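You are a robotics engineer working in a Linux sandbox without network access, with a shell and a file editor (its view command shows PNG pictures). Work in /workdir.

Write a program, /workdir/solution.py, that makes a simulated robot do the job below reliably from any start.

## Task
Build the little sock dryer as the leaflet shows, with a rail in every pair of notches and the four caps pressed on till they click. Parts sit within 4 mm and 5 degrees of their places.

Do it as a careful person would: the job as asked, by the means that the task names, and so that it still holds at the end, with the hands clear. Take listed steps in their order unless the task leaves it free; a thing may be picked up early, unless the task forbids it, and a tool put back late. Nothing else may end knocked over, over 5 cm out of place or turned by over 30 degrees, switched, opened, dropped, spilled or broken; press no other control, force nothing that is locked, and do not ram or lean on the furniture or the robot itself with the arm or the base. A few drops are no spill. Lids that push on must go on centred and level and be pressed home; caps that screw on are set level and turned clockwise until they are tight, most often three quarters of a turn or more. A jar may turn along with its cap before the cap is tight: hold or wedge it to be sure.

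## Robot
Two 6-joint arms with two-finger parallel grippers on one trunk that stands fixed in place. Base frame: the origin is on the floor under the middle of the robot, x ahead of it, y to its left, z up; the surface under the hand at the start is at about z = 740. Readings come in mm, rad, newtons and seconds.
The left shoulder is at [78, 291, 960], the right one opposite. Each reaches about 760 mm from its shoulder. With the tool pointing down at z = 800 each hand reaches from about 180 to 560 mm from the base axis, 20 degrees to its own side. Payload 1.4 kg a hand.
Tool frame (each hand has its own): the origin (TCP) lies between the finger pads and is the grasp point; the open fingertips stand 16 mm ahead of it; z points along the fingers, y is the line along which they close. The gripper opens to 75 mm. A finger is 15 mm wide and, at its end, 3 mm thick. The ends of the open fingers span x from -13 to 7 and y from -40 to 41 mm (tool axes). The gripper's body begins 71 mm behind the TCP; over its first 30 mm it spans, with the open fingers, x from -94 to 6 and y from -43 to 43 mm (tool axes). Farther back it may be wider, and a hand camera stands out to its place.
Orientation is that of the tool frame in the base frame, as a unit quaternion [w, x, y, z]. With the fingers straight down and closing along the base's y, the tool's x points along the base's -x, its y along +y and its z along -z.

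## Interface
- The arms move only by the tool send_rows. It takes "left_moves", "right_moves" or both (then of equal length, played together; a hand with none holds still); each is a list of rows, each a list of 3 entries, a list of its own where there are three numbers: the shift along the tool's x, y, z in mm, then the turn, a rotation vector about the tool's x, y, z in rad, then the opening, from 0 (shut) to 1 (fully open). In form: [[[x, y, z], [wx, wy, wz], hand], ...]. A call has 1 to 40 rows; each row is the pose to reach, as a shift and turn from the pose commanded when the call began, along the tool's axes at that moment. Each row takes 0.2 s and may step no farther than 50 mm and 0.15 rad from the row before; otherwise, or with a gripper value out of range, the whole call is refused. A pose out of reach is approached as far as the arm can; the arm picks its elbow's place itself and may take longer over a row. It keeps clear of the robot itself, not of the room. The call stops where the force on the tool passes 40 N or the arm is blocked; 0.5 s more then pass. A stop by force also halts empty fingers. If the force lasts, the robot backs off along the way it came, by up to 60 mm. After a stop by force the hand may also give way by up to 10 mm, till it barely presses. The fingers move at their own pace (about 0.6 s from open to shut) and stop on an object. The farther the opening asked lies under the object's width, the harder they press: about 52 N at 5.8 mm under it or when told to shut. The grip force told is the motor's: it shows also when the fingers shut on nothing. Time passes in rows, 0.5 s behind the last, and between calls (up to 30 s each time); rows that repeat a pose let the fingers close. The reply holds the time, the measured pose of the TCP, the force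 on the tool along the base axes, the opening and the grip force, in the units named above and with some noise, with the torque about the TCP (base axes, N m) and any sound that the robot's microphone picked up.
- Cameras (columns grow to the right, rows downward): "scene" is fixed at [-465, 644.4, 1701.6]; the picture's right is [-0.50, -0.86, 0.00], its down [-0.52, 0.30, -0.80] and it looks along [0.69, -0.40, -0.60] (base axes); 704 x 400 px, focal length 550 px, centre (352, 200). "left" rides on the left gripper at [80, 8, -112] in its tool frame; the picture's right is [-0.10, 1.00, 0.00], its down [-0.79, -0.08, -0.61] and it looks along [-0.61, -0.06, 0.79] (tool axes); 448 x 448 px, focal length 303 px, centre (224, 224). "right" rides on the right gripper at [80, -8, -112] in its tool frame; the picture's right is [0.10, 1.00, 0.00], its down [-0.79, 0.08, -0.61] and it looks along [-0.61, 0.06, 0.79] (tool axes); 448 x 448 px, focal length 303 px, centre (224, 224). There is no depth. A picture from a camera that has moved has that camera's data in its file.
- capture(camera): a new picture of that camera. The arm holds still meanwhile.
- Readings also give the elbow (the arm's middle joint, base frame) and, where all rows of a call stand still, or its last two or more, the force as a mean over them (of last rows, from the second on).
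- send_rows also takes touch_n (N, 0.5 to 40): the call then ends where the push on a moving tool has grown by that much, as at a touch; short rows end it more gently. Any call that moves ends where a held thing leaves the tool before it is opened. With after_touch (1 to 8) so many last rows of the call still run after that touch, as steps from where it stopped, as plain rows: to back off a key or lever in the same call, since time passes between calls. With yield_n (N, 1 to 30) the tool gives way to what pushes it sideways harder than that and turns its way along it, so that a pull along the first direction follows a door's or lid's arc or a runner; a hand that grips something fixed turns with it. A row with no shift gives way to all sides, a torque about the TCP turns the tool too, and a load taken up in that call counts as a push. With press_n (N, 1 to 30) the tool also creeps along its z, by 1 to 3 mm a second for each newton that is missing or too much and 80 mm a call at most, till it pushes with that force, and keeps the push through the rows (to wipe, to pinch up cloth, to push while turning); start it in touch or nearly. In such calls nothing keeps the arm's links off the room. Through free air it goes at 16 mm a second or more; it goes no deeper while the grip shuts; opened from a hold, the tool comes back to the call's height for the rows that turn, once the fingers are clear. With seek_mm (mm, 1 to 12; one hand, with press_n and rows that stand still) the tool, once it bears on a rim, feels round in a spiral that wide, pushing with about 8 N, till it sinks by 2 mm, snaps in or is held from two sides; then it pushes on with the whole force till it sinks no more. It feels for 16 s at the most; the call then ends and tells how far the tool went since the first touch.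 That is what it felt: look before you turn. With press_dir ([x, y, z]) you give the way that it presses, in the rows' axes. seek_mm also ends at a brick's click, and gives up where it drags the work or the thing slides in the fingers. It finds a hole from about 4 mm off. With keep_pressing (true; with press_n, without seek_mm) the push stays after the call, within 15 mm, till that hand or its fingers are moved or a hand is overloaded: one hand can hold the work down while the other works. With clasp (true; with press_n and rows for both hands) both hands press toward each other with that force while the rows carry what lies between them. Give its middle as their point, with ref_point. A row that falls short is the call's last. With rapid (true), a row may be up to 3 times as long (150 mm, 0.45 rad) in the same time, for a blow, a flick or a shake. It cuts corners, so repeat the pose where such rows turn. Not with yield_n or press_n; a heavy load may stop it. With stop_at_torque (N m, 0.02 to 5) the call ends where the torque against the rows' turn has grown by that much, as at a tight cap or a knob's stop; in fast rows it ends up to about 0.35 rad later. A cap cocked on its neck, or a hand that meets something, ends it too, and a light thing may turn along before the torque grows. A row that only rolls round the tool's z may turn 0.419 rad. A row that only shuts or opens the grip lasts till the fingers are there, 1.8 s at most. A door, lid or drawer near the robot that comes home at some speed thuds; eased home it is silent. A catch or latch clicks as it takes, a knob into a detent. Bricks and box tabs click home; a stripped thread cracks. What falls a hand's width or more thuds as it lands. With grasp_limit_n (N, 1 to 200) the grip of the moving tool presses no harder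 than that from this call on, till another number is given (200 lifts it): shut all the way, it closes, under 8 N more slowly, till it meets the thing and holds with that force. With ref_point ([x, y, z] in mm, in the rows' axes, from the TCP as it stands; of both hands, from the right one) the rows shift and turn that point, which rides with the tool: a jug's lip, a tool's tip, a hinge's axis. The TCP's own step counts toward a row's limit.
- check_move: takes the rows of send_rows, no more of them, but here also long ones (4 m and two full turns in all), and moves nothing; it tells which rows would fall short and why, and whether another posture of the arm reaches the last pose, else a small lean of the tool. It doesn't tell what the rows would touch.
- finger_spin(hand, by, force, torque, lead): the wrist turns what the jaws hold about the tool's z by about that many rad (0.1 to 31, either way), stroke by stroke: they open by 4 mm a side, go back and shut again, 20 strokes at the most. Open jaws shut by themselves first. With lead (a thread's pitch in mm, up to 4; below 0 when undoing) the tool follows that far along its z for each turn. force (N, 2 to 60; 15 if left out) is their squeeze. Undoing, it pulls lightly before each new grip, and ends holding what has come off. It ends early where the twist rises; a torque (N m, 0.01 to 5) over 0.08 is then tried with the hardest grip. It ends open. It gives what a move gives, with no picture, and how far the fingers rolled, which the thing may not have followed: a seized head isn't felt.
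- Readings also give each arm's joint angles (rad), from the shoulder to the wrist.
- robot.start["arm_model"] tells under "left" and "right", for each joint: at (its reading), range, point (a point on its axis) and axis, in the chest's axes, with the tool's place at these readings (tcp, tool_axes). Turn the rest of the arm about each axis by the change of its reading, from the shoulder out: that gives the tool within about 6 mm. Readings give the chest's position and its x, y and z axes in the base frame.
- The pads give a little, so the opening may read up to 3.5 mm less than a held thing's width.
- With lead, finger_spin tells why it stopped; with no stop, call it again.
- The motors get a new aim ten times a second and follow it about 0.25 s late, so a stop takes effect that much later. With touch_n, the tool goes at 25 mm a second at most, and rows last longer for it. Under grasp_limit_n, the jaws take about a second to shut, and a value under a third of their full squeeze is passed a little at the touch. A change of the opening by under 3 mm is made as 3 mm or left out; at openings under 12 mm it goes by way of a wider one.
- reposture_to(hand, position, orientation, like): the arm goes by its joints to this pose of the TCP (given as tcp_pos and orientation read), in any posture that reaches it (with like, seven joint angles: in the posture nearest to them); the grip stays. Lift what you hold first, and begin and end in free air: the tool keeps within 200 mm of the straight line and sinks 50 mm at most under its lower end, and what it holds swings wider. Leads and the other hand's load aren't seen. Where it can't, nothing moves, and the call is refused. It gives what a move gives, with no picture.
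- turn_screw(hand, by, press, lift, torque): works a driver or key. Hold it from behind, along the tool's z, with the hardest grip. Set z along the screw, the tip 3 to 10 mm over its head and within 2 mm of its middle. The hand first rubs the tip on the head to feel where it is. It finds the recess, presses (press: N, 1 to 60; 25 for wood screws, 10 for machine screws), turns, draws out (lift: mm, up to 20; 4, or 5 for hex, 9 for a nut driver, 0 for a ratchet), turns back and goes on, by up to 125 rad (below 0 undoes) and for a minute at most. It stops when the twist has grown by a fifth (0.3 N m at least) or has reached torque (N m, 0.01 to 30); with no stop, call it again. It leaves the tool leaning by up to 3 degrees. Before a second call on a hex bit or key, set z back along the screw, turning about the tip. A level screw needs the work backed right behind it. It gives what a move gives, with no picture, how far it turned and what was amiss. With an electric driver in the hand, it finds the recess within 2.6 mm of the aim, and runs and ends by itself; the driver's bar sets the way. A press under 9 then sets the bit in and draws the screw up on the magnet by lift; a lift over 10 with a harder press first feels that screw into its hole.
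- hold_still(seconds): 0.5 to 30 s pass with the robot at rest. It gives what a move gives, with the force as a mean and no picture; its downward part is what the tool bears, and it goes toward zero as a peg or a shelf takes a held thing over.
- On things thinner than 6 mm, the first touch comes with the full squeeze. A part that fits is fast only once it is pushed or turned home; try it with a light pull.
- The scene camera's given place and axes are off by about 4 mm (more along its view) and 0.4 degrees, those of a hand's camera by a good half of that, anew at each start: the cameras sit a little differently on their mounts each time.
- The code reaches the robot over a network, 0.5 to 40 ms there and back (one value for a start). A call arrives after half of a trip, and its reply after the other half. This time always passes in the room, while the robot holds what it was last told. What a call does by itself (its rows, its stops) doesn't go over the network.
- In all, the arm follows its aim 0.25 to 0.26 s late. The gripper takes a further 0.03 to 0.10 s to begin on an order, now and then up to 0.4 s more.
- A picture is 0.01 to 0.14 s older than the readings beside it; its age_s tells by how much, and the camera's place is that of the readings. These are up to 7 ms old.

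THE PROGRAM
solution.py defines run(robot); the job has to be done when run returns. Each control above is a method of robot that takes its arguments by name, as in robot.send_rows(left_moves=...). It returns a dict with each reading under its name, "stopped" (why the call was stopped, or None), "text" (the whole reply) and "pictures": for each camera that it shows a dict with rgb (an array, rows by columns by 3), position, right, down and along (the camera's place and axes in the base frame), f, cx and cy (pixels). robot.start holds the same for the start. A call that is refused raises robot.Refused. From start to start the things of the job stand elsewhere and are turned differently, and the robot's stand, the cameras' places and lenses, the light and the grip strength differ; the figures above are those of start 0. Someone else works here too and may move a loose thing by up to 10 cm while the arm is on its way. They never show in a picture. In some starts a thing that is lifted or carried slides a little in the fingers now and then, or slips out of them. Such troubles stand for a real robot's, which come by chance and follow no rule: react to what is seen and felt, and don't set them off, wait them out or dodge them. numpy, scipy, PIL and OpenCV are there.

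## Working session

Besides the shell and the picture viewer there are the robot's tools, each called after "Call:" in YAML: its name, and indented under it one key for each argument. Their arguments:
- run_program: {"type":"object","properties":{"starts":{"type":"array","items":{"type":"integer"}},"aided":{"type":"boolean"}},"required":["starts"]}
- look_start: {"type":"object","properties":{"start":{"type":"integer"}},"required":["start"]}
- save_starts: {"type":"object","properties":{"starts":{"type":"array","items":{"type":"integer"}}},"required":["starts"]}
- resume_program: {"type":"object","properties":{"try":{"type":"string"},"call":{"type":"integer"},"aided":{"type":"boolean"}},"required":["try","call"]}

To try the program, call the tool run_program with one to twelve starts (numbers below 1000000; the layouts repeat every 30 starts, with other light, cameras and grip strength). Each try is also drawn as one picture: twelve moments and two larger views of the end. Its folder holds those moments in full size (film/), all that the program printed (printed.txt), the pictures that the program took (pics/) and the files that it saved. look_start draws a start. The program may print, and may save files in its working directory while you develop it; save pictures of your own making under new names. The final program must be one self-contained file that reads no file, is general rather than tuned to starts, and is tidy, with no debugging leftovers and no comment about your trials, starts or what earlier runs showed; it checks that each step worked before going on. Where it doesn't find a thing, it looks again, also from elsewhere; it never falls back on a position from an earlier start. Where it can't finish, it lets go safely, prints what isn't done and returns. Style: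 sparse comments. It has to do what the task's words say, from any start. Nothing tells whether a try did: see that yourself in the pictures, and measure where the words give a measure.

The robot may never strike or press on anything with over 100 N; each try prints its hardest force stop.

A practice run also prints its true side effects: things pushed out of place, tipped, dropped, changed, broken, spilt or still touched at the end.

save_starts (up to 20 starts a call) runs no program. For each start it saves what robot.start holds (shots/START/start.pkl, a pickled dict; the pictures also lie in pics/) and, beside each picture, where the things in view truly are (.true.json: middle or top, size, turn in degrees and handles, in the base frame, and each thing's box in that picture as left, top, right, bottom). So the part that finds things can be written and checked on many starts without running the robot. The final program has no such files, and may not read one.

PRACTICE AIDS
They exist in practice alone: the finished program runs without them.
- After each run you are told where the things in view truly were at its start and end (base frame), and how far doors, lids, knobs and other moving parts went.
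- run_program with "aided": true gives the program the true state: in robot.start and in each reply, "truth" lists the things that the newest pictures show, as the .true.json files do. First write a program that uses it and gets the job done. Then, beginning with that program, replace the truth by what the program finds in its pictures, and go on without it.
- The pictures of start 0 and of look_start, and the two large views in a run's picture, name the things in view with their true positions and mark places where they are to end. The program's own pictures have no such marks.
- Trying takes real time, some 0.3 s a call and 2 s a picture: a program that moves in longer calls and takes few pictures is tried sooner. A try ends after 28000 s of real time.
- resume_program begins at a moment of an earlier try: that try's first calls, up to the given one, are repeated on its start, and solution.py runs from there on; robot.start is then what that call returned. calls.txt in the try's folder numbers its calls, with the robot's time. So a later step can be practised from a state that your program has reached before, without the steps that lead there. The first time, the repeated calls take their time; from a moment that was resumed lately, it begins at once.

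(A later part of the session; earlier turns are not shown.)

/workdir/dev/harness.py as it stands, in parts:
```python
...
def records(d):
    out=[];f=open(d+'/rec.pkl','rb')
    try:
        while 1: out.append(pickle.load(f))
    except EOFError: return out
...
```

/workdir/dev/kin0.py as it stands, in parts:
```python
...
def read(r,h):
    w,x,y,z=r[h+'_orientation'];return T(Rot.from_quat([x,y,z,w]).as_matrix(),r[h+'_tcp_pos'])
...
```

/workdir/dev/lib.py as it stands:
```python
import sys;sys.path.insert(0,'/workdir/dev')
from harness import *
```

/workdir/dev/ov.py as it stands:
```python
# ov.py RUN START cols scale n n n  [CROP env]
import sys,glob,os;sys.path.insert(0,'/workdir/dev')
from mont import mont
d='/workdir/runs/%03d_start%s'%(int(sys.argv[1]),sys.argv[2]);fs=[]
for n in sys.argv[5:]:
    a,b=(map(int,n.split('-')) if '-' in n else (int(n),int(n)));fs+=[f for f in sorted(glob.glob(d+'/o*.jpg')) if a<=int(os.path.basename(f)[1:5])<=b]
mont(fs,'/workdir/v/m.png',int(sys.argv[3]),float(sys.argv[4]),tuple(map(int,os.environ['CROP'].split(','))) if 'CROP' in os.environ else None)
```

Call:
run_program:
  starts: [118,90,92,101,103,106,108,109,110,111]

```text
start 118: the program ran to its end; ended at 1538 s after 679 calls; force stops 0; side effects: none; picture: runs/023_start118/film.png
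truly, at the start (base frame, mm): dryer base middle [480.0, 138.0, 760.0], turned -81.0 degrees; drying rail middle [403.0, 561.0, 771.0], turned -2.0 degrees; drying rail middle [402.0, 532.0, 771.0], turned -2.0 degrees; drying rail middle [400.0, 502.0, 771.0], turned -2.0 degrees; drying rail middle [399.0, 472.0, 771.0], turned -2.0 degrees; drying rail middle [398.0, 442.0, 771.0], turned -2.0 degrees; drying rail middle [397.0, 412.0, 771.0], turned -2.0 degrees; drying rail middle [396.0, 382.0, 771.0], turned -2.0 degrees; drying rail middle [394.0, 352.0, 771.0], turned -2.0 degrees; dryer upright middle [290.0, -270.0, 876.0], turned -90.0 degrees; dryer upright middle [360.0, -270.0, 876.0], turned -90.0 degrees; dryer upright middle [430.0, -270.0, 876.0], turned -90.0 degrees; dryer upright middle [500.0, -270.0, 876.0], turned -90.0 degrees; wide dryer arm middle [395.0, -75.0, 764.0], turned 0.0 degrees; wide dryer arm middle [583.0, -259.0, 752.0], turned -98.0 degrees; narrow dryer arm middle [395.0, -161.0, 764.0], turned 0.0 degrees
truly, at the end (base frame, mm): dryer base middle [367.0, 124.0, 760.0], turned -24.0 degrees; drying rail middle [343.0, 69.0, 880.0], turned -24.0 degrees; drying rail middle [329.0, 37.0, 880.0], turned -24.0 degrees; drying rail middle [404.0, 211.0, 880.0], turned -24.0 degrees; drying rail middle [342.0, 69.0, 980.0], turned -24.0 degrees; drying rail middle [392.0, 179.0, 880.0], turned -24.0 degrees; drying rail middle [391.0, 179.0, 980.0], turned -24.0 degrees; drying rail middle [365.0, 125.0, 980.0], turned -24.0 degrees; drying rail middle [366.0, 124.0, 880.0], turned -24.0 degrees; dryer upright middle [498.0, 99.0, 873.0], turned -55.0 degrees; dryer upright middle [474.0, 45.0, 873.0], turned -55.0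 degrees; dryer upright middle [259.0, 203.0, 873.0], turned -23.0 degrees; dryer upright middle [236.0, 149.0, 873.0], turned -24.0 degrees; wide dryer arm middle [486.0, 72.0, 876.0], turned 67.0 degrees; wide dryer arm middle [247.0, 176.0, 876.0], turned 66.0 degrees; narrow dryer arm middle [248.0, 176.0, 976.0], turned 66.0 degrees
The sock dryer is built.

start 90: the program ran to its end; ended at 1574 s after 735 calls; force stops 0; side effects: none; picture: runs/023_start90/film.png
truly, at the start (base frame, mm): dryer base middle [541.0, 163.0, 760.0], turned 9.0 degrees; drying rail middle [493.0, 566.0, 771.0], turned 16.0 degrees; drying rail middle [501.0, 537.0, 771.0], turned 16.0 degrees; drying rail middle [510.0, 508.0, 771.0], turned 16.0 degrees; drying rail middle [518.0, 479.0, 771.0], turned 16.0 degrees; drying rail middle [526.0, 450.0, 771.0], turned 16.0 degrees; drying rail middle [534.0, 421.0, 771.0], turned 16.0 degrees; drying rail middle [542.0, 392.0, 771.0], turned 16.0 degrees; drying rail middle [550.0, 363.0, 771.0], turned 16.0 degrees; dryer upright middle [390.0, -220.0, 876.0], turned -90.0 degrees; dryer upright middle [460.0, -220.0, 876.0], turned -90.0 degrees; dryer upright middle [530.0, -220.0, 876.0], turned -90.0 degrees; dryer upright middle [600.0, -220.0, 876.0], turned -90.0 degrees; wide dryer arm middle [495.0, -25.0, 764.0], turned 0.0 degrees; wide dryer arm middle [495.0, -68.0, 764.0], turned 0.0 degrees; narrow dryer arm middle [495.0, -111.0, 764.0], turned 0.0 degrees
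truly, at the end (base frame, mm): dryer base middle [458.0, 174.0, 760.0], turned -21.0 degrees; drying rail middle [458.0, 174.0, 980.0], turned -21.0 degrees; drying rail middle [437.0, 118.0, 980.0], turned -21.0 degrees; drying rail middle [481.0, 230.0, 980.0], turned -21.0 degrees; drying rail middle [438.0, 117.0, 880.0], turned -21.0 degrees; drying rail middle [479.0, 230.0, 880.0], turned -21.0 degrees; drying rail middle [493.0, 262.0, 880.0], turned -21.0 degrees; drying rail middle [425.0, 85.0, 880.0], turned -21.0 degrees; drying rail middle [460.0, 174.0, 880.0], turned -21.0 degrees; dryer upright middle [590.0, 154.0, 873.0], turned -51.0 degrees; dryer upright middle [569.0, 100.0, 873.0], turned -66.0 degrees; dryer upright middle [347.0, 248.0, 873.0], turned -111.0 degrees; dryer upright middle [326.0, 194.0, 873.0], turned -36.0 degrees; wide dryer arm middle [337.0, 221.0, 876.0], turned 69.0 degrees; wide dryer arm middle [580.0, 127.0, 876.0], turned 69.0 degrees; narrow dryer arm middle [580.0, 127.0, 976.0], turned 69.0 degrees
The sock dryer is built.

start 92: the program ran to its end; ended at 1715 s after 753 calls; force stops 0; side effects: none; picture: runs/023_start92/film.png
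truly, at the start (base frame, mm): dryer base middle [623.0, 6.0, 760.0], turned 1.0 degrees; drying rail middle [572.0, 470.0, 771.0], turned -15.0 degrees; drying rail middle [564.0, 441.0, 771.0], turned -15.0 degrees; drying rail middle [556.0, 412.0, 771.0], turned -15.0 degrees; drying rail middle [549.0, 382.0, 771.0], turned -15.0 degrees; drying rail middle [541.0, 353.0, 771.0], turned -15.0 degrees; drying rail middle [534.0, 324.0, 771.0], turned -15.0 degrees; drying rail middle [526.0, 295.0, 771.0], turned -15.0 degrees; drying rail middle [518.0, 266.0, 771.0], turned -15.0 degrees; dryer upright middle [440.0, -370.0, 876.0], turned -90.0 degrees; dryer upright middle [510.0, -370.0, 876.0], turned -90.0 degrees; dryer upright middle [580.0, -370.0, 876.0], turned -90.0 degrees; dryer upright middle [650.0, -370.0, 876.0], turned -90.0 degrees; wide dryer arm middle [545.0, -175.0, 764.0], turned 0.0 degrees; wide dryer arm middle [530.0, -234.0, 764.0], turned 177.0 degrees; narrow dryer arm middle [701.0, -338.0, 764.0], turned 95.0 degrees
truly, at the end (base frame, mm): dryer base middle [494.0, 36.0, 760.0], turned -64.0 degrees; drying rail middle [548.0, 60.0, 980.0], turned -64.0 degrees; drying rail middle [408.0, -4.0, 880.0], turned -64.0 degrees; drying rail middle [493.0, 38.0, 980.0], turned -65.0 degrees; drying rail middle [548.0, 63.0, 880.0], turned -64.0 degrees; drying rail middle [579.0, 78.0, 880.0], turned -64.0 degrees; drying rail middle [440.0, 11.0, 880.0], turned -64.0 degrees; drying rail middle [493.0, 37.0, 880.0], turned -64.0 degrees; drying rail middle [439.0, 11.0, 980.0], turned -65.0 degrees; dryer upright middle [464.0, 166.0, 873.0], turned -19.0 degrees; dryer upright middle [576.0, -68.0, 873.0], turned -49.0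 degrees; dryer upright middle [411.0, 141.0, 873.0], turned -20.0 degrees; dryer upright middle [524.0, -94.0, 873.0], turned -64.0 degrees; wide dryer arm middle [438.0, 153.0, 876.0], turned 25.0 degrees; wide dryer arm middle [550.0, -81.0, 876.0], turned -154.0 degrees; narrow dryer arm middle [550.0, -81.0, 976.0], turned 26.0 degrees
The sock dryer is built.

start 101: the program ran to its end; ended at 1405 s after 637 calls; force stops 0; side effects: none; picture: runs/023_start101/film.png
truly, at the start (base frame, mm): dryer base middle [508.0, 166.0, 760.0], turned 84.0 degrees; drying rail middle [470.0, 601.0, 771.0], turned 6.0 degrees; drying rail middle [473.0, 571.0, 771.0], turned 6.0 degrees; drying rail middle [476.0, 541.0, 771.0], turned 6.0 degrees; drying rail middle [479.0, 512.0, 771.0], turned 6.0 degrees; drying rail middle [481.0, 482.0, 771.0], turned 6.0 degrees; drying rail middle [484.0, 452.0, 771.0], turned 6.0 degrees; drying rail middle [487.0, 422.0, 771.0], turned 6.0 degrees; drying rail middle [490.0, 392.0, 771.0], turned 6.0 degrees; dryer upright middle [340.0, -270.0, 876.0], turned -90.0 degrees; dryer upright middle [410.0, -270.0, 876.0], turned -90.0 degrees; dryer upright middle [480.0, -270.0, 876.0], turned -90.0 degrees; dryer upright middle [550.0, -270.0, 876.0], turned -90.0 degrees; wide dryer arm middle [445.0, -75.0, 764.0], turned 0.0 degrees; wide dryer arm middle [445.0, -118.0, 764.0], turned 0.0 degrees; narrow dryer arm middle [445.0, -161.0, 764.0], turned 0.0 degrees
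truly, at the end (base frame, mm): dryer base middle [412.0, 128.0, 760.0], turned 156.0 degrees; drying rail middle [413.0, 128.0, 880.0], turned -24.0 degrees; drying rail middle [387.0, 74.0, 980.0], turned -24.0 degrees; drying rail middle [436.0, 183.0, 980.0], turned -24.0 degrees; drying rail middle [412.0, 129.0, 980.0], turned -24.0 degrees; drying rail middle [436.0, 183.0, 880.0], turned -24.0 degrees; drying rail middle [387.0, 74.0, 880.0], turned -24.0 degrees; drying rail middle [452.0, 215.0, 880.0], turned -24.0 degrees; drying rail middle [375.0, 41.0, 880.0], turned -24.0 degrees; dryer upright middle [543.0, 102.0, 873.0], turned -56.0 degrees; dryer upright middle [519.0, 49.0, 873.0], turned -57.0 degrees; dryer upright middle [306.0, 208.0, 873.0], turned -24.0 degrees; dryer upright middle [282.0, 155.0, 873.0], turned -24.0 degrees; wide dryer arm middle [294.0, 181.0, 876.0], turned 66.0 degrees; wide dryer arm middle [531.0, 76.0, 876.0], turned 66.0 degrees; narrow dryer arm middle [531.0, 76.0, 976.0], turned 66.0 degrees
The sock dryer is built.

start 103: the program ran to its end; ended at 1550 s after 625 calls; force stops 0; side effects: airer arm is still touched; picture: runs/023_start103/film.png
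truly, at the start (base frame, mm): dryer base middle [488.0, 152.0, 760.0], turned -86.0 degrees; drying rail middle [464.0, 609.0, 771.0], turned -14.0 degrees; drying rail middle [457.0, 580.0, 771.0], turned -14.0 degrees; drying rail middle [450.0, 550.0, 771.0], turned -14.0 degrees; drying rail middle [443.0, 521.0, 771.0], turned -14.0 degrees; drying rail middle [436.0, 492.0, 771.0], turned -14.0 degrees; drying rail middle [429.0, 463.0, 771.0], turned -14.0 degrees; drying rail middle [422.0, 434.0, 771.0], turned -14.0 degrees; drying rail middle [415.0, 405.0, 771.0], turned -14.0 degrees; dryer upright middle [340.0, -270.0, 876.0], turned -90.0 degrees; dryer upright middle [410.0, -270.0, 876.0], turned -90.0 degrees; dryer upright middle [480.0, -270.0, 876.0], turned -90.0 degrees; dryer upright middle [550.0, -270.0, 876.0], turned -90.0 degrees; wide dryer arm middle [445.0, -75.0, 764.0], turned 0.0 degrees; wide dryer arm middle [600.0, -232.0, 764.0], turned 80.0 degrees; narrow dryer arm middle [445.0, -161.0, 764.0], turned 0.0 degrees
truly, at the end (base frame, mm): dryer base middle [538.0, 54.0, 760.0], turned -98.0 degrees; drying rail middle [586.0, -336.0, 792.0], turned -146.0 degrees; drying rail middle [578.0, -315.0, 755.0], turned -147.0 degrees; drying rail middle [581.0, -288.0, 757.0], turned -133.0 degrees; drying rail middle [523.0, -171.0, 764.0], turned -95.0 degrees; drying rail middle [436.0, 492.0, 771.0], turned -14.0 degrees; drying rail middle [429.0, 463.0, 771.0], turned -14.0 degrees; drying rail middle [422.0, 434.0, 771.0], turned -14.0 degrees; drying rail middle [601.0, -132.0, 763.0], turned -99.0 degrees; dryer upright middle [428.0, -312.0, 779.0], turned -136.0 degrees; dryer upright middle [585.0, 179.0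, 873.0], turned -64.0 degrees; dryer upright middle [511.0, -214.0, 772.0], turned 179.0 degrees; dryer upright middle [527.0, 187.0, 873.0], turned -87.0 degrees; wide dryer arm middle [407.0, -296.0, 790.0], turned -45.0 degrees; wide dryer arm middle [556.0, 183.0, 876.0], turned -9.0 degrees; narrow dryer arm middle [357.0, -136.0, 764.0], turned -80.0 degrees
Traceback (most recent call last):
  File "/workdir/src/i_work.py", line 270, in pass_gate
    self.measure(arm, part, seat, self.swept(move))
    ~~~~~~~~~~~~^^^^^^^^^^^^^^^^^^^^^^^^^^^^^^^^^^^
  File "/workdir/src/i_work.py", line 158, in measure
    raise Trouble(f"the {part.kind} cannot be seen over its place")
core.Trouble: the narrow cannot be seen over its place

During handling of the above exception, another exception occurred:

Traceback (most recent call last):
  File "/workdir/src/e_arm.py", line 199, in call
    reply = getattr(self.robot, control)(**arguments)
  File "/workdir/dev/harness.py", line 45, in f
    if G.n>G.limit or G.troubles<0: raise Abort
                                    ^^^^^^^^^^^
harness.Abort

start 106: the program ran to its end; ended at 1594 s after 696 calls; force stops 0; side effects: none; picture: runs/023_start106/film.png
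truly, at the start (base frame, mm): dryer base middle [538.0, 38.0, 760.0], turned -88.0 degrees; drying rail middle [414.0, 480.0, 771.0], turned 2.0 degrees; drying rail middle [415.0, 450.0, 771.0], turned 2.0 degrees; drying rail middle [416.0, 420.0, 771.0], turned 2.0 degrees; drying rail middle [417.0, 390.0, 771.0], turned 2.0 degrees; drying rail middle [418.0, 360.0, 771.0], turned 2.0 degrees; drying rail middle [419.0, 330.0, 771.0], turned 2.0 degrees; drying rail middle [420.0, 300.0, 771.0], turned 2.0 degrees; drying rail middle [421.0, 270.0, 771.0], turned 2.0 degrees; dryer upright middle [340.0, -370.0, 876.0], turned -90.0 degrees; dryer upright middle [410.0, -370.0, 876.0], turned -90.0 degrees; dryer upright middle [480.0, -370.0, 876.0], turned -90.0 degrees; dryer upright middle [550.0, -370.0, 876.0], turned -90.0 degrees; wide dryer arm middle [453.0, -128.0, 753.0], turned -1.0 degrees; wide dryer arm middle [445.0, -218.0, 764.0], turned 0.0 degrees; narrow dryer arm middle [609.0, -284.0, 764.0], turned -176.0 degrees
truly, at the end (base frame, mm): dryer base middle [371.0, 50.0, 760.0], turned -79.0 degrees; drying rail middle [371.0, 51.0, 880.0], turned -79.0 degrees; drying rail middle [371.0, 53.0, 980.0], turned -79.0 degrees; drying rail middle [431.0, 61.0, 980.0], turned -79.0 degrees; drying rail middle [278.0, 31.0, 880.0], turned -79.0 degrees; drying rail middle [312.0, 39.0, 880.0], turned -79.0 degrees; drying rail middle [430.0, 62.0, 880.0], turned -79.0 degrees; drying rail middle [465.0, 68.0, 880.0], turned -79.0 degrees; drying rail middle [313.0, 40.0, 980.0], turned -79.0 degrees; dryer upright middle [375.0, 184.0, 873.0], turned -34.0 degrees; dryer upright middle [318.0, 173.0, 873.0], turned -20.0 degrees;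 dryer upright middle [424.0, -72.0, 873.0], turned -49.0 degrees; dryer upright middle [367.0, -83.0, 873.0], turned -34.0 degrees; wide dryer arm middle [396.0, -77.0, 876.0], turned 11.0 degrees; wide dryer arm middle [347.0, 178.0, 876.0], turned 11.0 degrees; narrow dryer arm middle [347.0, 178.0, 976.0], turned -169.0 degrees
The sock dryer is built.

start 108: the program ran to its end; ended at 1399 s after 622 calls; force stops 0; side effects: none; picture: runs/023_start108/film.png
truly, at the start (base frame, mm): dryer base middle [504.0, 157.0, 760.0], turned 108.0 degrees; drying rail middle [479.0, 615.0, 771.0], turned 9.0 degrees; drying rail middle [483.0, 585.0, 771.0], turned 9.0 degrees; drying rail middle [488.0, 556.0, 771.0], turned 9.0 degrees; drying rail middle [492.0, 526.0, 771.0], turned 9.0 degrees; drying rail middle [497.0, 496.0, 771.0], turned 9.0 degrees; drying rail middle [502.0, 467.0, 771.0], turned 9.0 degrees; drying rail middle [506.0, 437.0, 771.0], turned 9.0 degrees; drying rail middle [511.0, 407.0, 771.0], turned 9.0 degrees; dryer upright middle [340.0, -270.0, 876.0], turned -90.0 degrees; dryer upright middle [410.0, -270.0, 876.0], turned -90.0 degrees; dryer upright middle [480.0, -270.0, 876.0], turned -90.0 degrees; dryer upright middle [550.0, -270.0, 876.0], turned -90.0 degrees; wide dryer arm middle [445.0, -75.0, 764.0], turned 0.0 degrees; wide dryer arm middle [445.0, -118.0, 764.0], turned 0.0 degrees; narrow dryer arm middle [445.0, -161.0, 764.0], turned 0.0 degrees
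truly, at the end (base frame, mm): dryer base middle [407.0, 133.0, 760.0], turned 143.0 degrees; drying rail middle [442.0, 182.0, 980.0], turned -37.0 degrees; drying rail middle [407.0, 133.0, 980.0], turned -37.0 degrees; drying rail middle [371.0, 85.0, 980.0], turned -37.0 degrees; drying rail middle [372.0, 85.0, 880.0], turned -37.0 degrees; drying rail middle [350.0, 57.0, 880.0], turned -37.0 degrees; drying rail middle [408.0, 132.0, 880.0], turned -37.0 degrees; drying rail middle [443.0, 181.0, 880.0], turned -37.0 degrees; drying rail middle [465.0, 208.0, 880.0], turned -37.0 degrees; dryer upright middle [529.0, 78.0, 873.0], turned -52.0 degrees; dryer upright middle [321.0, 234.0, 873.0], turned 8.0 degrees; dryer upright middle [494.0, 32.0, 873.0], turned -52.0 degrees; dryer upright middle [286.0, 188.0, 873.0], turned -23.0 degrees; wide dryer arm middle [511.0, 55.0, 876.0], turned 53.0 degrees; wide dryer arm middle [303.0, 211.0, 876.0], turned 53.0 degrees; narrow dryer arm middle [511.0, 55.0, 976.0], turned 53.0 degrees
The sock dryer is built.

start 109: the program ran to its end; ended at 1718 s after 752 calls; force stops 0; side effects: none; picture: runs/023_start109/film.png
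truly, at the start (base frame, mm): dryer base middle [546.0, 148.0, 760.0], turned -179.0 degrees; drying rail middle [522.0, 528.0, 771.0], turned 0.0 degrees; drying rail middle [522.0, 498.0, 771.0], turned 0.0 degrees; drying rail middle [522.0, 468.0, 771.0], turned 0.0 degrees; drying rail middle [522.0, 438.0, 771.0], turned 0.0 degrees; drying rail middle [522.0, 408.0, 771.0], turned 0.0 degrees; drying rail middle [521.0, 378.0, 771.0], turned 0.0 degrees; drying rail middle [521.0, 348.0, 771.0], turned 0.0 degrees; drying rail middle [521.0, 318.0, 771.0], turned 0.0 degrees; dryer upright middle [390.0, -270.0, 876.0], turned -90.0 degrees; dryer upright middle [460.0, -270.0, 876.0], turned -90.0 degrees; dryer upright middle [530.0, -270.0, 876.0], turned -90.0 degrees; dryer upright middle [600.0, -270.0, 876.0], turned -90.0 degrees; wide dryer arm middle [662.0, -58.0, 763.0], turned -176.0 degrees; wide dryer arm middle [495.0, -118.0, 764.0], turned 0.0 degrees; narrow dryer arm middle [495.0, -161.0, 764.0], turned 0.0 degrees
truly, at the end (base frame, mm): dryer base middle [473.0, 159.0, 760.0], turned 160.0 degrees; drying rail middle [475.0, 158.0, 880.0], turned -20.0 degrees; drying rail middle [495.0, 214.0, 980.0], turned -20.0 degrees; drying rail middle [453.0, 102.0, 980.0], turned -20.0 degrees; drying rail middle [474.0, 158.0, 980.0], turned -20.0 degrees; drying rail middle [454.0, 102.0, 880.0], turned -20.0 degrees; drying rail middle [496.0, 214.0, 880.0], turned -20.0 degrees; drying rail middle [443.0, 69.0, 880.0], turned -20.0 degrees; drying rail middle [508.0, 247.0, 880.0], turned -20.0 degrees; dryer upright middle [606.0, 141.0, 873.0], turned -54.0 degrees; dryer upright middle [586.0, 86.0, 873.0], turned -73.0 degrees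; dryer upright middle [361.0, 231.0, 873.0], turned -32.0 degrees; dryer upright middle [341.0, 177.0, 873.0], turned -31.0 degrees; wide dryer arm middle [596.0, 113.0, 876.0], turned -111.0 degrees; wide dryer arm middle [352.0, 204.0, 876.0], turned 70.0 degrees; narrow dryer arm middle [351.0, 204.0, 976.0], turned 70.0 degrees
The sock dryer is built.

start 110: the program ran to its end; ended at 1612 s after 708 calls; force stops 0; side effects: none; picture: runs/023_start110/film.png
truly, at the start (base frame, mm): dryer base middle [490.0, 88.0, 760.0], turned -17.0 degrees; drying rail middle [477.0, 568.0, 771.0], turned -18.0 degrees; drying rail middle [468.0, 540.0, 771.0], turned -18.0 degrees; drying rail middle [459.0, 511.0, 771.0], turned -18.0 degrees; drying rail middle [449.0, 483.0, 771.0], turned -18.0 degrees; drying rail middle [440.0, 454.0, 771.0], turned -18.0 degrees; drying rail middle [431.0, 426.0, 771.0], turned -18.0 degrees; drying rail middle [421.0, 397.0, 771.0], turned -18.0 degrees; drying rail middle [412.0, 369.0, 771.0], turned -18.0 degrees; dryer upright middle [340.0, -320.0, 876.0], turned -90.0 degrees; dryer upright middle [410.0, -320.0, 876.0], turned -90.0 degrees; dryer upright middle [480.0, -320.0, 876.0], turned -90.0 degrees; dryer upright middle [550.0, -320.0, 876.0], turned -90.0 degrees; wide dryer arm middle [445.0, -125.0, 764.0], turned 0.0 degrees; wide dryer arm middle [445.0, -168.0, 764.0], turned 0.0 degrees; narrow dryer arm middle [604.0, -162.0, 764.0], turned -82.0 degrees
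truly, at the end (base frame, mm): dryer base middle [418.0, 88.0, 760.0], turned -51.0 degrees; drying rail middle [492.0, 148.0, 880.0], turned -51.0 degrees; drying rail middle [465.0, 126.0, 880.0], turned -51.0 degrees; drying rail middle [420.0, 86.0, 880.0], turned -51.0 degrees; drying rail middle [346.0, 27.0, 880.0], turned -51.0 degrees; drying rail middle [372.0, 50.0, 980.0], turned -51.0 degrees; drying rail middle [418.0, 88.0, 980.0], turned -51.0 degrees; drying rail middle [465.0, 125.0, 980.0], turned -51.0 degrees; drying rail middle [372.0, 50.0, 880.0], turned -51.0 degrees; dryer upright middle [359.0, 207.0, 873.0], turned -96.0 degrees; dryer upright middle [523.0, 6.0, 873.0], turned -51.0 degrees; dryer upright middle [314.0, 171.0, 873.0], turned -37.0 degrees; dryer upright middle [478.0, -31.0, 873.0], turned -51.0 degrees; wide dryer arm middle [336.0, 189.0, 876.0], turned 39.0 degrees; wide dryer arm middle [500.0, -13.0, 876.0], turned 39.0 degrees; narrow dryer arm middle [500.0, -13.0, 976.0], turned -141.0 degrees
The sock dryer is built.

start 111: the program ran to its end; ended at 1488 s after 674 calls; force stops 0; side effects: none; picture: runs/023_start111/film.png
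truly, at the start (base frame, mm): dryer base middle [547.0, 142.0, 760.0], turned 174.0 degrees; drying rail middle [538.0, 626.0, 771.0], turned -5.0 degrees; drying rail middle [535.0, 596.0, 771.0], turned -5.0 degrees; drying rail middle [533.0, 566.0, 771.0], turned -5.0 degrees; drying rail middle [531.0, 536.0, 771.0], turned -5.0 degrees; drying rail middle [528.0, 506.0, 771.0], turned -5.0 degrees; drying rail middle [526.0, 476.0, 771.0], turned -5.0 degrees; drying rail middle [524.0, 447.0, 771.0], turned -5.0 degrees; drying rail middle [521.0, 417.0, 771.0], turned -5.0 degrees; dryer upright middle [390.0, -270.0, 876.0], turned -90.0 degrees; dryer upright middle [460.0, -270.0, 876.0], turned -90.0 degrees; dryer upright middle [530.0, -270.0, 876.0], turned -90.0 degrees; dryer upright middle [600.0, -270.0, 876.0], turned -90.0 degrees; wide dryer arm middle [495.0, -75.0, 764.0], turned 0.0 degrees; wide dryer arm middle [495.0, -118.0, 764.0], turned 0.0 degrees; narrow dryer arm middle [495.0, -161.0, 764.0], turned 0.0 degrees
truly, at the end (base frame, mm): dryer base middle [468.0, 142.0, 760.0], turned 132.0 degrees; drying rail middle [423.0, 104.0, 980.0], turned -48.0 degrees; drying rail middle [468.0, 143.0, 980.0], turned -48.0 degrees; drying rail middle [512.0, 183.0, 980.0], turned -48.0 degrees; drying rail middle [424.0, 102.0, 880.0], turned -48.0 degrees; drying rail middle [396.0, 80.0, 880.0], turned -48.0 degrees; drying rail middle [468.0, 142.0, 880.0], turned -48.0 degrees; drying rail middle [513.0, 182.0, 880.0], turned -48.0 degrees; drying rail middle [538.0, 206.0, 880.0], turned -48.0 degrees; dryer upright middle [403.0, 258.0, 873.0], turned -3.0 degrees; dryer upright middle [576.0, 65.0, 873.0], turned -62.0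 degrees; dryer upright middle [360.0, 220.0, 873.0], turned -33.0 degrees; dryer upright middle [534.0, 26.0, 873.0], turned -59.0 degrees; wide dryer arm middle [555.0, 45.0, 876.0], turned 42.0 degrees; wide dryer arm middle [381.0, 239.0, 876.0], turned 42.0 degrees; narrow dryer arm middle [381.0, 239.0, 976.0], turned 42.0 degrees
The sock dryer is built.
```

```bash
cd /workdir; W=150 dev/lg 023 103 | grep -v "REPLY stopped" | tail -n +8; for s in 118 90 92 101 106 108 109 110 111; do echo "== $s"; dev/lg 023 $s | grep -v -E "MOVE|heard snap|REPLY stopped|audit|END|was blocked;" | cut -c1-100; done
```

```text
[215] MOVE right wi0  cost 5.9 w 12 tilt 36>36 at [84.7  0.  22. ] to [309.1 205.9 862.9]
[244] STUCK 100.0
[262] MOVE left ra7  cost 1.3 w 8 tilt 19>12 at [ 3.7 -0.   5.3] to [469.9 213.7 880.1]
[291] MOVE left ra6  cost 1.3 w 8 tilt 19>12 at [ 3.7 -0.   5.3] to [450.9 184.6 880. ]
[315] MOVE left ra5  cost 2.5 w 8 tilt 19>46 at [3.7 3.8 3.8] to [417.9 134.4 880.1]
[354] MOVE left ra4  cost 1.3 w 8 tilt 19>12 at [ 3.7 -0.   5.3] to [365.4  54.9 880.3]
[382] MOVE left ra0  cost 1.4 w 8 tilt 0>0 at [ 2.5 -0.   6. ] to [384.3  84.2 880.3]
[417] NOTE audit [4, 4, 4, 4, 4] [1.1 0.8 0.9 1.1 1.4]
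[417] MOVE right na1  cost 4.6 w 12 tilt 42>42 at [61.2  0.  21.3] to [525.9  63.1 963.3]
[428] STOPPED stopped in row 14 (right hand): the held thing left the tool; the commanded pose is now the measured one
[428] TROUBLE the narrow slipped out of the fingers
[428] DROPPED
[436] MOVE right na0  cost 5.5 w 12 tilt 36>36 at [70.7  0.  22. ] to [526.   63.  963.2]
[456] STUCK 36.0
[460] TROUBLE the base was moved
[461] REPLY heard thud
[479] TROUBLE the narrow cannot be seen over its place
[495] TROUBLE the narrow cannot be seen over its place
[513] MOVE right na0  cost 7.9 w 12 tilt 36>36 at [60.7  0.  22. ] to [522.  -78.4 963.1]
[516] TROUBLE the narrow is not where it was
[523] MOVE right na1  cost 8.2 w 12 tilt 36>36 at [70.7  0.  22. ] to [522.1 -78.3 963.1]
[526] TROUBLE the narrow is not where it was
[533] MOVE left na1  cost 12.7 w 12 tilt 48>48 at [71.6  0.  20.5] to [522.2 -78.3 963.2]
[556] TROUBLE the narrow cannot be seen over its place
[570] TROUBLE the narrow cannot be seen over its place
[584] TROUBLE the narrow cannot be seen over its place
[600] MOVE right na0  cost 12.8 w 12 tilt 30>30 at [60.2  0.  22.7] to [522.1 -78.6 963.2]
[625] TROUBLE the narrow cannot be seen over its place
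== 118
[170] TROUBLE the wide is not where it was
[247] REPLY right hand out of reach, approached as far as the arm can row 33 (row 33: the arm would 
[247] TROUBLE the right arm was stopped (right hand out of reach, approached as far as the arm can)
[272] STUCK 100.0
[465] STUCK 36.0
== 90
[477] STUCK 36.0
== 92
[193] STUCK 100.0
[202] STUCK 100.0
[217] TROUBLE the wide is not home
== 101
[32] NOTE far from command [ -6.6 -11.2  25.9  15.4 -30.   80.4]
[149] STOPPED stopped in row 6 (right hand): the held thing left the tool; the commanded pose is now
[149] TROUBLE the wide slipped out of the fingers
[149] DROPPED
[186] STUCK 100.0
[401] STUCK 36.0
== 106
[176] REPLY left hand out of reach, approached as far as the arm can row 13 (row 13: the arm would m
[176] TROUBLE the left arm was stopped (left hand out of reach, approached as far as the arm can)
[316] REPLY right hand out of reach, approached as far as the arm can row 21 (row 21: the arm would 
== 108
== 109
[385] TROUBLE the narrow was not gripped
[437] TROUBLE the base was moved
[460] STUCK 36.0
[470] STUCK 36.0
[567] REPLY left hand out of reach, approached as far as the arm can row 23 (row 23: the arm would m
[567] TROUBLE the left arm was stopped (left hand out of reach, approached as far as the arm can)
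[569] REPLY left hand out of reach, approached as far as the arm can row 1 (row 1: the arm would mee
[569] TROUBLE the left arm was stopped (left hand out of reach, approached as far as the arm can)
== 110
[226] STUCK 100.0
[238] STUCK 100.0
== 111
```

View /workdir/runs/023_start103/film.png

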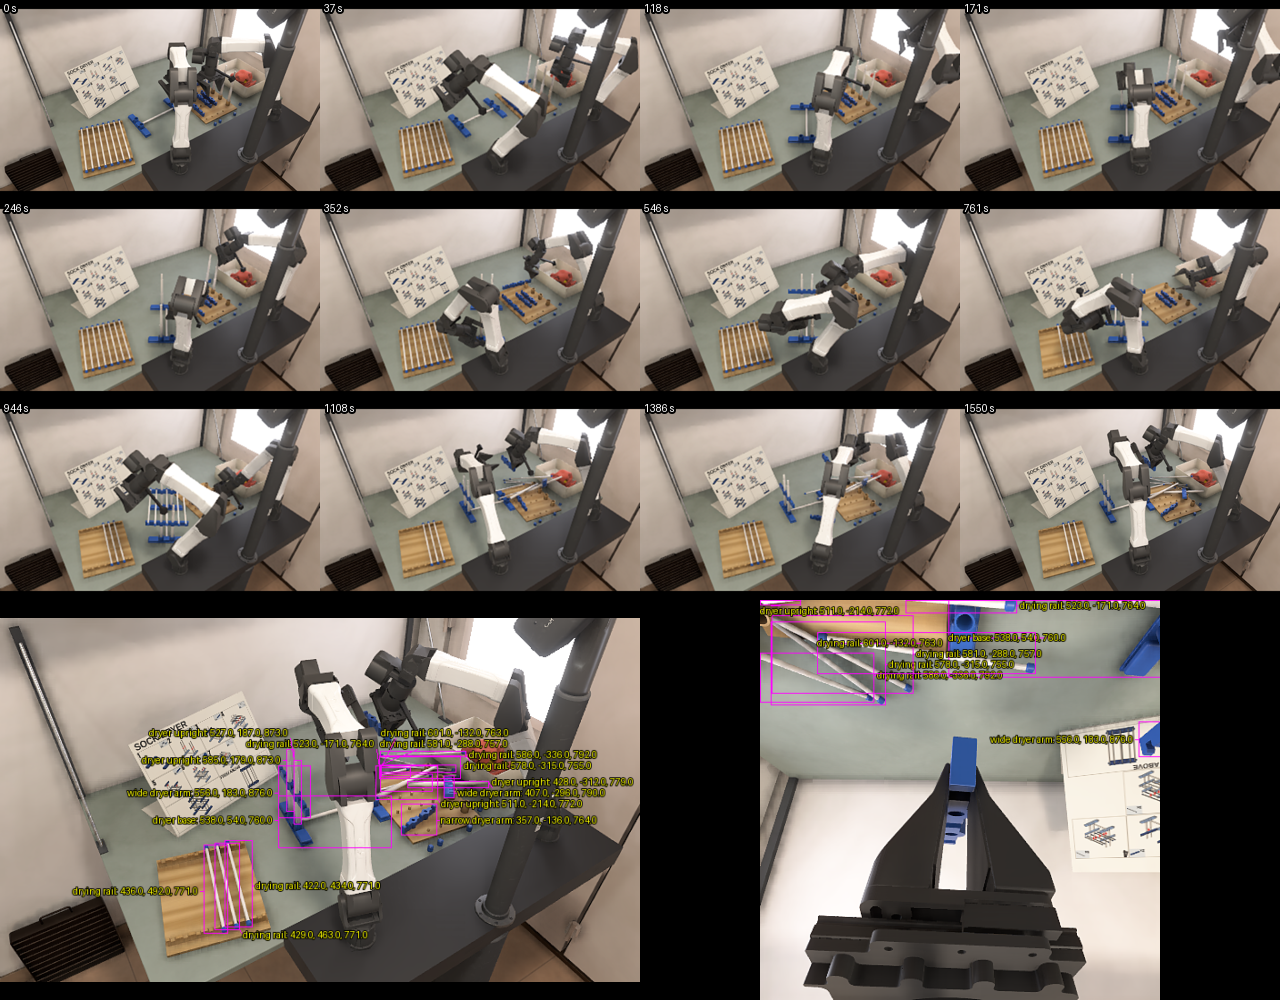

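```bash
cd /workdir && W=210 X="guess .* 0\.[0-4]" dev/lg 023 103 418 468; ls runs/023_start103/o04[2-6]* | xargs -n1 basename | tr '\n' ' '
```

```text
[418] travel left 2 clear 40
[420] travel right 2 clear 30
[422] see r ba0:0.89/291 bo0:0.88/785 up0:0.94/36 up2:0.94/62 wi1:0.94/123 na0:0.96/347 na1:0.95/384
[425] take at [ 0.6 0.3 -0.6 0.3 0.2 0. ]
[426] gap 11.4 12.0
[427] travel right 8 clear 22
[428] STOPPED stopped in row 14 (right hand): the held thing left the tool; the commanded pose is now the measured one
[428] REPLY stopped in row 14 (right hand) the held thing left the tool; the commanded pose is now the measured one
[428] TROUBLE the narrow slipped out of the fingers
[428] DROPPED
[428] travel right 2 clear 40
[432] see r ba0:0.90/657 bo0:1.00/408 tr0:0.81/40 wi1:0.94/123 na0:0.67/98 ra0:0.92/83 ra1:0.71/31 ra4:1.00/101
[432] travel right 2 clear 40
[434] see r ba0:0.97/504 bo0:0.98/366 up0:0.89/72 up2:0.98/118 wi1:0.98/227 na0:0.86/304 ra0:0.94/68 ra4:0.95/79
[434] travel right 6 clear 24
[436] see r ba0:0.89/186 bo0:0.89/364 wi1:0.87/163 ra0:0.99/59 ra4:1.00/92
[436] guess narrow 0.88/1129 [ 434.7 -100.6 763.9] [-0. -0. 1.] yaw -176
[436] guess narrow 0.75/878 [ 434.7 -100.6 763.9] [-0. -0. -1.] yaw 4
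[436] guess narrow 0.88/1132 [ 434.7 -100.6 764. ] [-0. -0. 1.] yaw -176
[436] guess narrow 0.76/891 [ 434.7 -100.6 763.9] [ 0. 0. -1.] yaw -176
[436] see r ba0:0.91/657 bo0:1.00/408 tr0:0.81/40 wi1:0.94/123 na0:0.69/98 na1:0.97/453 ra0:0.92/83 ra1:0.71/31 ra4:1.00/101
[436] see r ba0:0.96/504 bo0:0.98/366 up0:0.89/72 up2:0.98/118 wi1:0.98/227 na0:0.87/304 na1:0.93/453 ra0:0.94/68 ra4:0.95/79
[436] see r ba0:0.92/186 bo0:0.86/364 wi1:0.87/163 na1:0.69/362 ra0:0.99/55 ra4:1.00/92
[436] MOVE right na0 cost 5.5 w 12 tilt 36>36 at [70.7 0. 22. ] to [526. 63. 963.2]
[437] travel right 2 clear 24
[439] see r ba0:0.89/138 bo0:0.79/680 na0:0.94/389 na1:0.99/474
[441] take at [-1.6 -0.4 -0.5 0.1 -0.2 -0.1]
[442] gap 11.4 12.0
[443] travel right 4 clear 22
[447] see r ba0:0.93/198 tr0:0.84/335 up0:0.89/73 up2:0.82/247 wi0:0.91/58 wi1:0.72/211 na0:0.88/172 ra0:1.00/152 ra1:0.72/212 ra2:0.72/222 ra3:0.76/279 ra5:0.97/399 ra6:0.91/461 ra7:0.88/459
[447] doubt 0.86 misfit [-1.1 0.6 44.4 -0.3 -0.9 -0.4]
[447] travel left 2 clear 40
[449] watch expects 0.54 of 17
[450] see l ba0:0.92/208 bo0:0.95/421 up0:0.95/188 up2:0.79/242 wi1:0.91/387 na0:0.99/400 na1:0.85/214 ra0:0.78/263 ra4:0.84/228 ra5:0.95/213 ra6:0.95/71
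[450] doubt 0.38 misfit [-0.5 0.8 44.7 -0.4 -0.9 -0. ]
[452] settle 0.83 [-0.5 -0.1 38.9 -0.2 -0.1 0.2]
[453] push to 27.5 F 0 [-4. -0.7 35.6 0.4 1.4 0.6] f [4.1 2.5 2.5]
[454] push to 27.5 F 0 [-4.4 0.1 34.8 0.1 1.3 0.5] f [-2.8 -2.2 -0.5]
[455] push to 29.8 F 2 [-2.9 -0.8 34.9 0.2 0.5 0.1] f [-5.9 -2.9 0.2]
[456] push to 29.9 F 3 [ 5.6 -0. 19.2 -0.3 -1.8 -0.4] f [ 0.4 0.4 -0.5]
[456] STUCK 36.0
[458] see r ba0:0.66/283 tr0:0.79/349 up2:0.50/226 wi0:0.30/72 wi1:0.33/246 na0:0.86/172 ra0:0.73/351 ra1:0.54/204 ra2:0.72/210 ra3:0.72/276 ra5:0.27/425 ra6:0.26/458 ra7:0.27/451
[458] doubt 2.04 misfit [13.5 0.2 41.5 -1.7 -2.8 -1.1]
[458] travel left 2 clear 40
[459] watch expects 1.17 of 17
[460] see l ba0:0.39/534 bo0:0.78/360 up0:0.15/194 up2:0.23/193 wi1:0.12/377 na0:0.95/410 na1:0.62/143 ra0:0.09/335 ra4:0.04/354 ra5:0.05/334 ra6:0.04/325 ca2:1.00/35 ca3:1.00/38
[460] doubt 1.92 misfit [13.7 0.2 41.6 -1.7 -2.8 -0.9]
[460] TROUBLE the base was moved
[460] travel right 2 clear 5
[461] REPLY heard thud
[461] travel left 2 clear 40
[463] see l ba0:0.02/1054 bo0:0.14/284 up0:0.09/50 up1:0.00/38 wi0:0.00/227 wi1:0.08/215 na1:0.14/170 ra0:0.09/284 ra4:0.02/248 ra5:0.12/318 ra6:0.05/420 ra7:0.08/531
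[463] travel left 3 clear 23
[465] see l ba0:0.00/870 bo0:0.14/392 tr0:0.98/115 up1:0.00/276 up2:0.02/138 up3:0.02/302 wi0:0.00/475 wi1:0.00/215 na1:0.02/305 ra0:0.04/406 ra1:0.96/52 ra4:0.06/419 ra5:0.06/213 ra6:0.06/237 ra7:0.04/206
[465] find again base 1.4164715 [(np.float64(0.04312908121834224), np.float64(77.85627670293532)), (np.float64(0.8296517153617151), np.float64(1246.095565858313))]
[465] see l ba0:0.95/707 bo0:0.22/292 up1:0.56/194 up2:0.43/39 up3:0.67/164 wi0:0.99/383 wi1:0.01/118 na1:0.05/134 ra0:0.22/148 ra4:0.16/240 ra5:0.12/109 ra6:0.10/146 ra7:0.00/31 ca2:0.97/31 ca3:0.99/32
[465] see l ba0:0.83/774 bo0:0.06/265 tr0:1.00/115 up0:0.19/75 up2:0.08/95 up3:0.87/57 wi0:0.86/163 wi1:0.00/308 na1:0.01/269 ra0:0.13/360 ra1:0.97/51 ra4:0.03/415 ra5:0.02/94 ra6:0.00/67 ra7:0.00/68
[465] travel left 2 clear 40
[466] travel right 2 clear 26
o0422.jpg o0432.jpg o0434.jpg o0436.jpg o0439.jpg o0447.jpg o0450.jpg o0458.jpg o0460.jpg o0463.jpg o0465.jpg o0469.jpg 
```

```bash
cd /workdir && python3 dev/ov.py 023 103 2 0.7 447 450 458 460; cat > /tmp/t.py <<'E'
exec(open('/workdir/dev/lib.py').read())
for n,k,a,r in records('/workdir/runs/023_start103'):
    if 450<n<462 and 'right_tcp_pos' in r: print(n,k,np.array(r['right_tcp_pos']),np.array(r['right_contact_force']),np.array(r['right_joint angles'])*57.3,len(a.get('right_moves',[])),np.array(a['right_moves'][-1][0]) if 'right_moves' in a else '')
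E
python3 /tmp/t.py
```

```text
451 send_rows [ 483.2   12.6 1028.8] [6.1 3.5 3.2] [ 33.4  39.3   0.   45.   61.2  75.8 -17. ] 3 [ 4.7 -4.4  3.9]
452 send_rows [ 483.1   13.2 1029.7] [3.5 1.8 0.4] [ 33.4  39.1   0.   45.   61.   75.8 -17. ] 2 [-1.6  0.8 -5.3]
453 send_rows [ 485.2   15.  1024.8] [4.1 2.5 2.5] [ 33.3  37.2   0.   50.1  56.5  75.3 -17.3] 5 [ 8.3 -0.8 13.9]
454 send_rows [ 486.3   14.7 1022.8] [-2.8 -2.2 -0.5] [ 33.3  37.6   0.   49.7  56.7  75.6 -17. ] 4 [19.  -4.4 16.7]
455 send_rows [ 485.    13.5 1023.3] [-5.9 -2.9  0.2] [ 33.2  38.6   0.   47.6  58.8  75.5 -17. ] 4 [7.7 1.9 2.4]
456 send_rows [ 481.6    6.3 1011.5] [ 0.4  0.4 -0.5] [ 33.   38.2   0.   50.2  58.8  76.1 -17. ] 4 [ -1.7  -1.4 -11.5]
457 send_rows [ 480.3    6.4 1033.7] [-6.3 -3.4 -5.6] [ 33.1  43.    0.   36.1  69.1  76.  -17. ] 5 [-19.9   2.1 -16.5]
459 send_rows [ 480.4    6.4 1033.9] [-5.3 -3.1 -5.3] [ 33.1  43.1   0.   35.9  69.2  76.  -17. ] 0 
461 send_rows [ 259.9 -396.1 1125.7] [ 1.7 -0.1  2.6] [-25.8 -26.9   0.   95.4  72.9  90.3   1.9] 38 [ 327.8  -44.2 -334.9]
```

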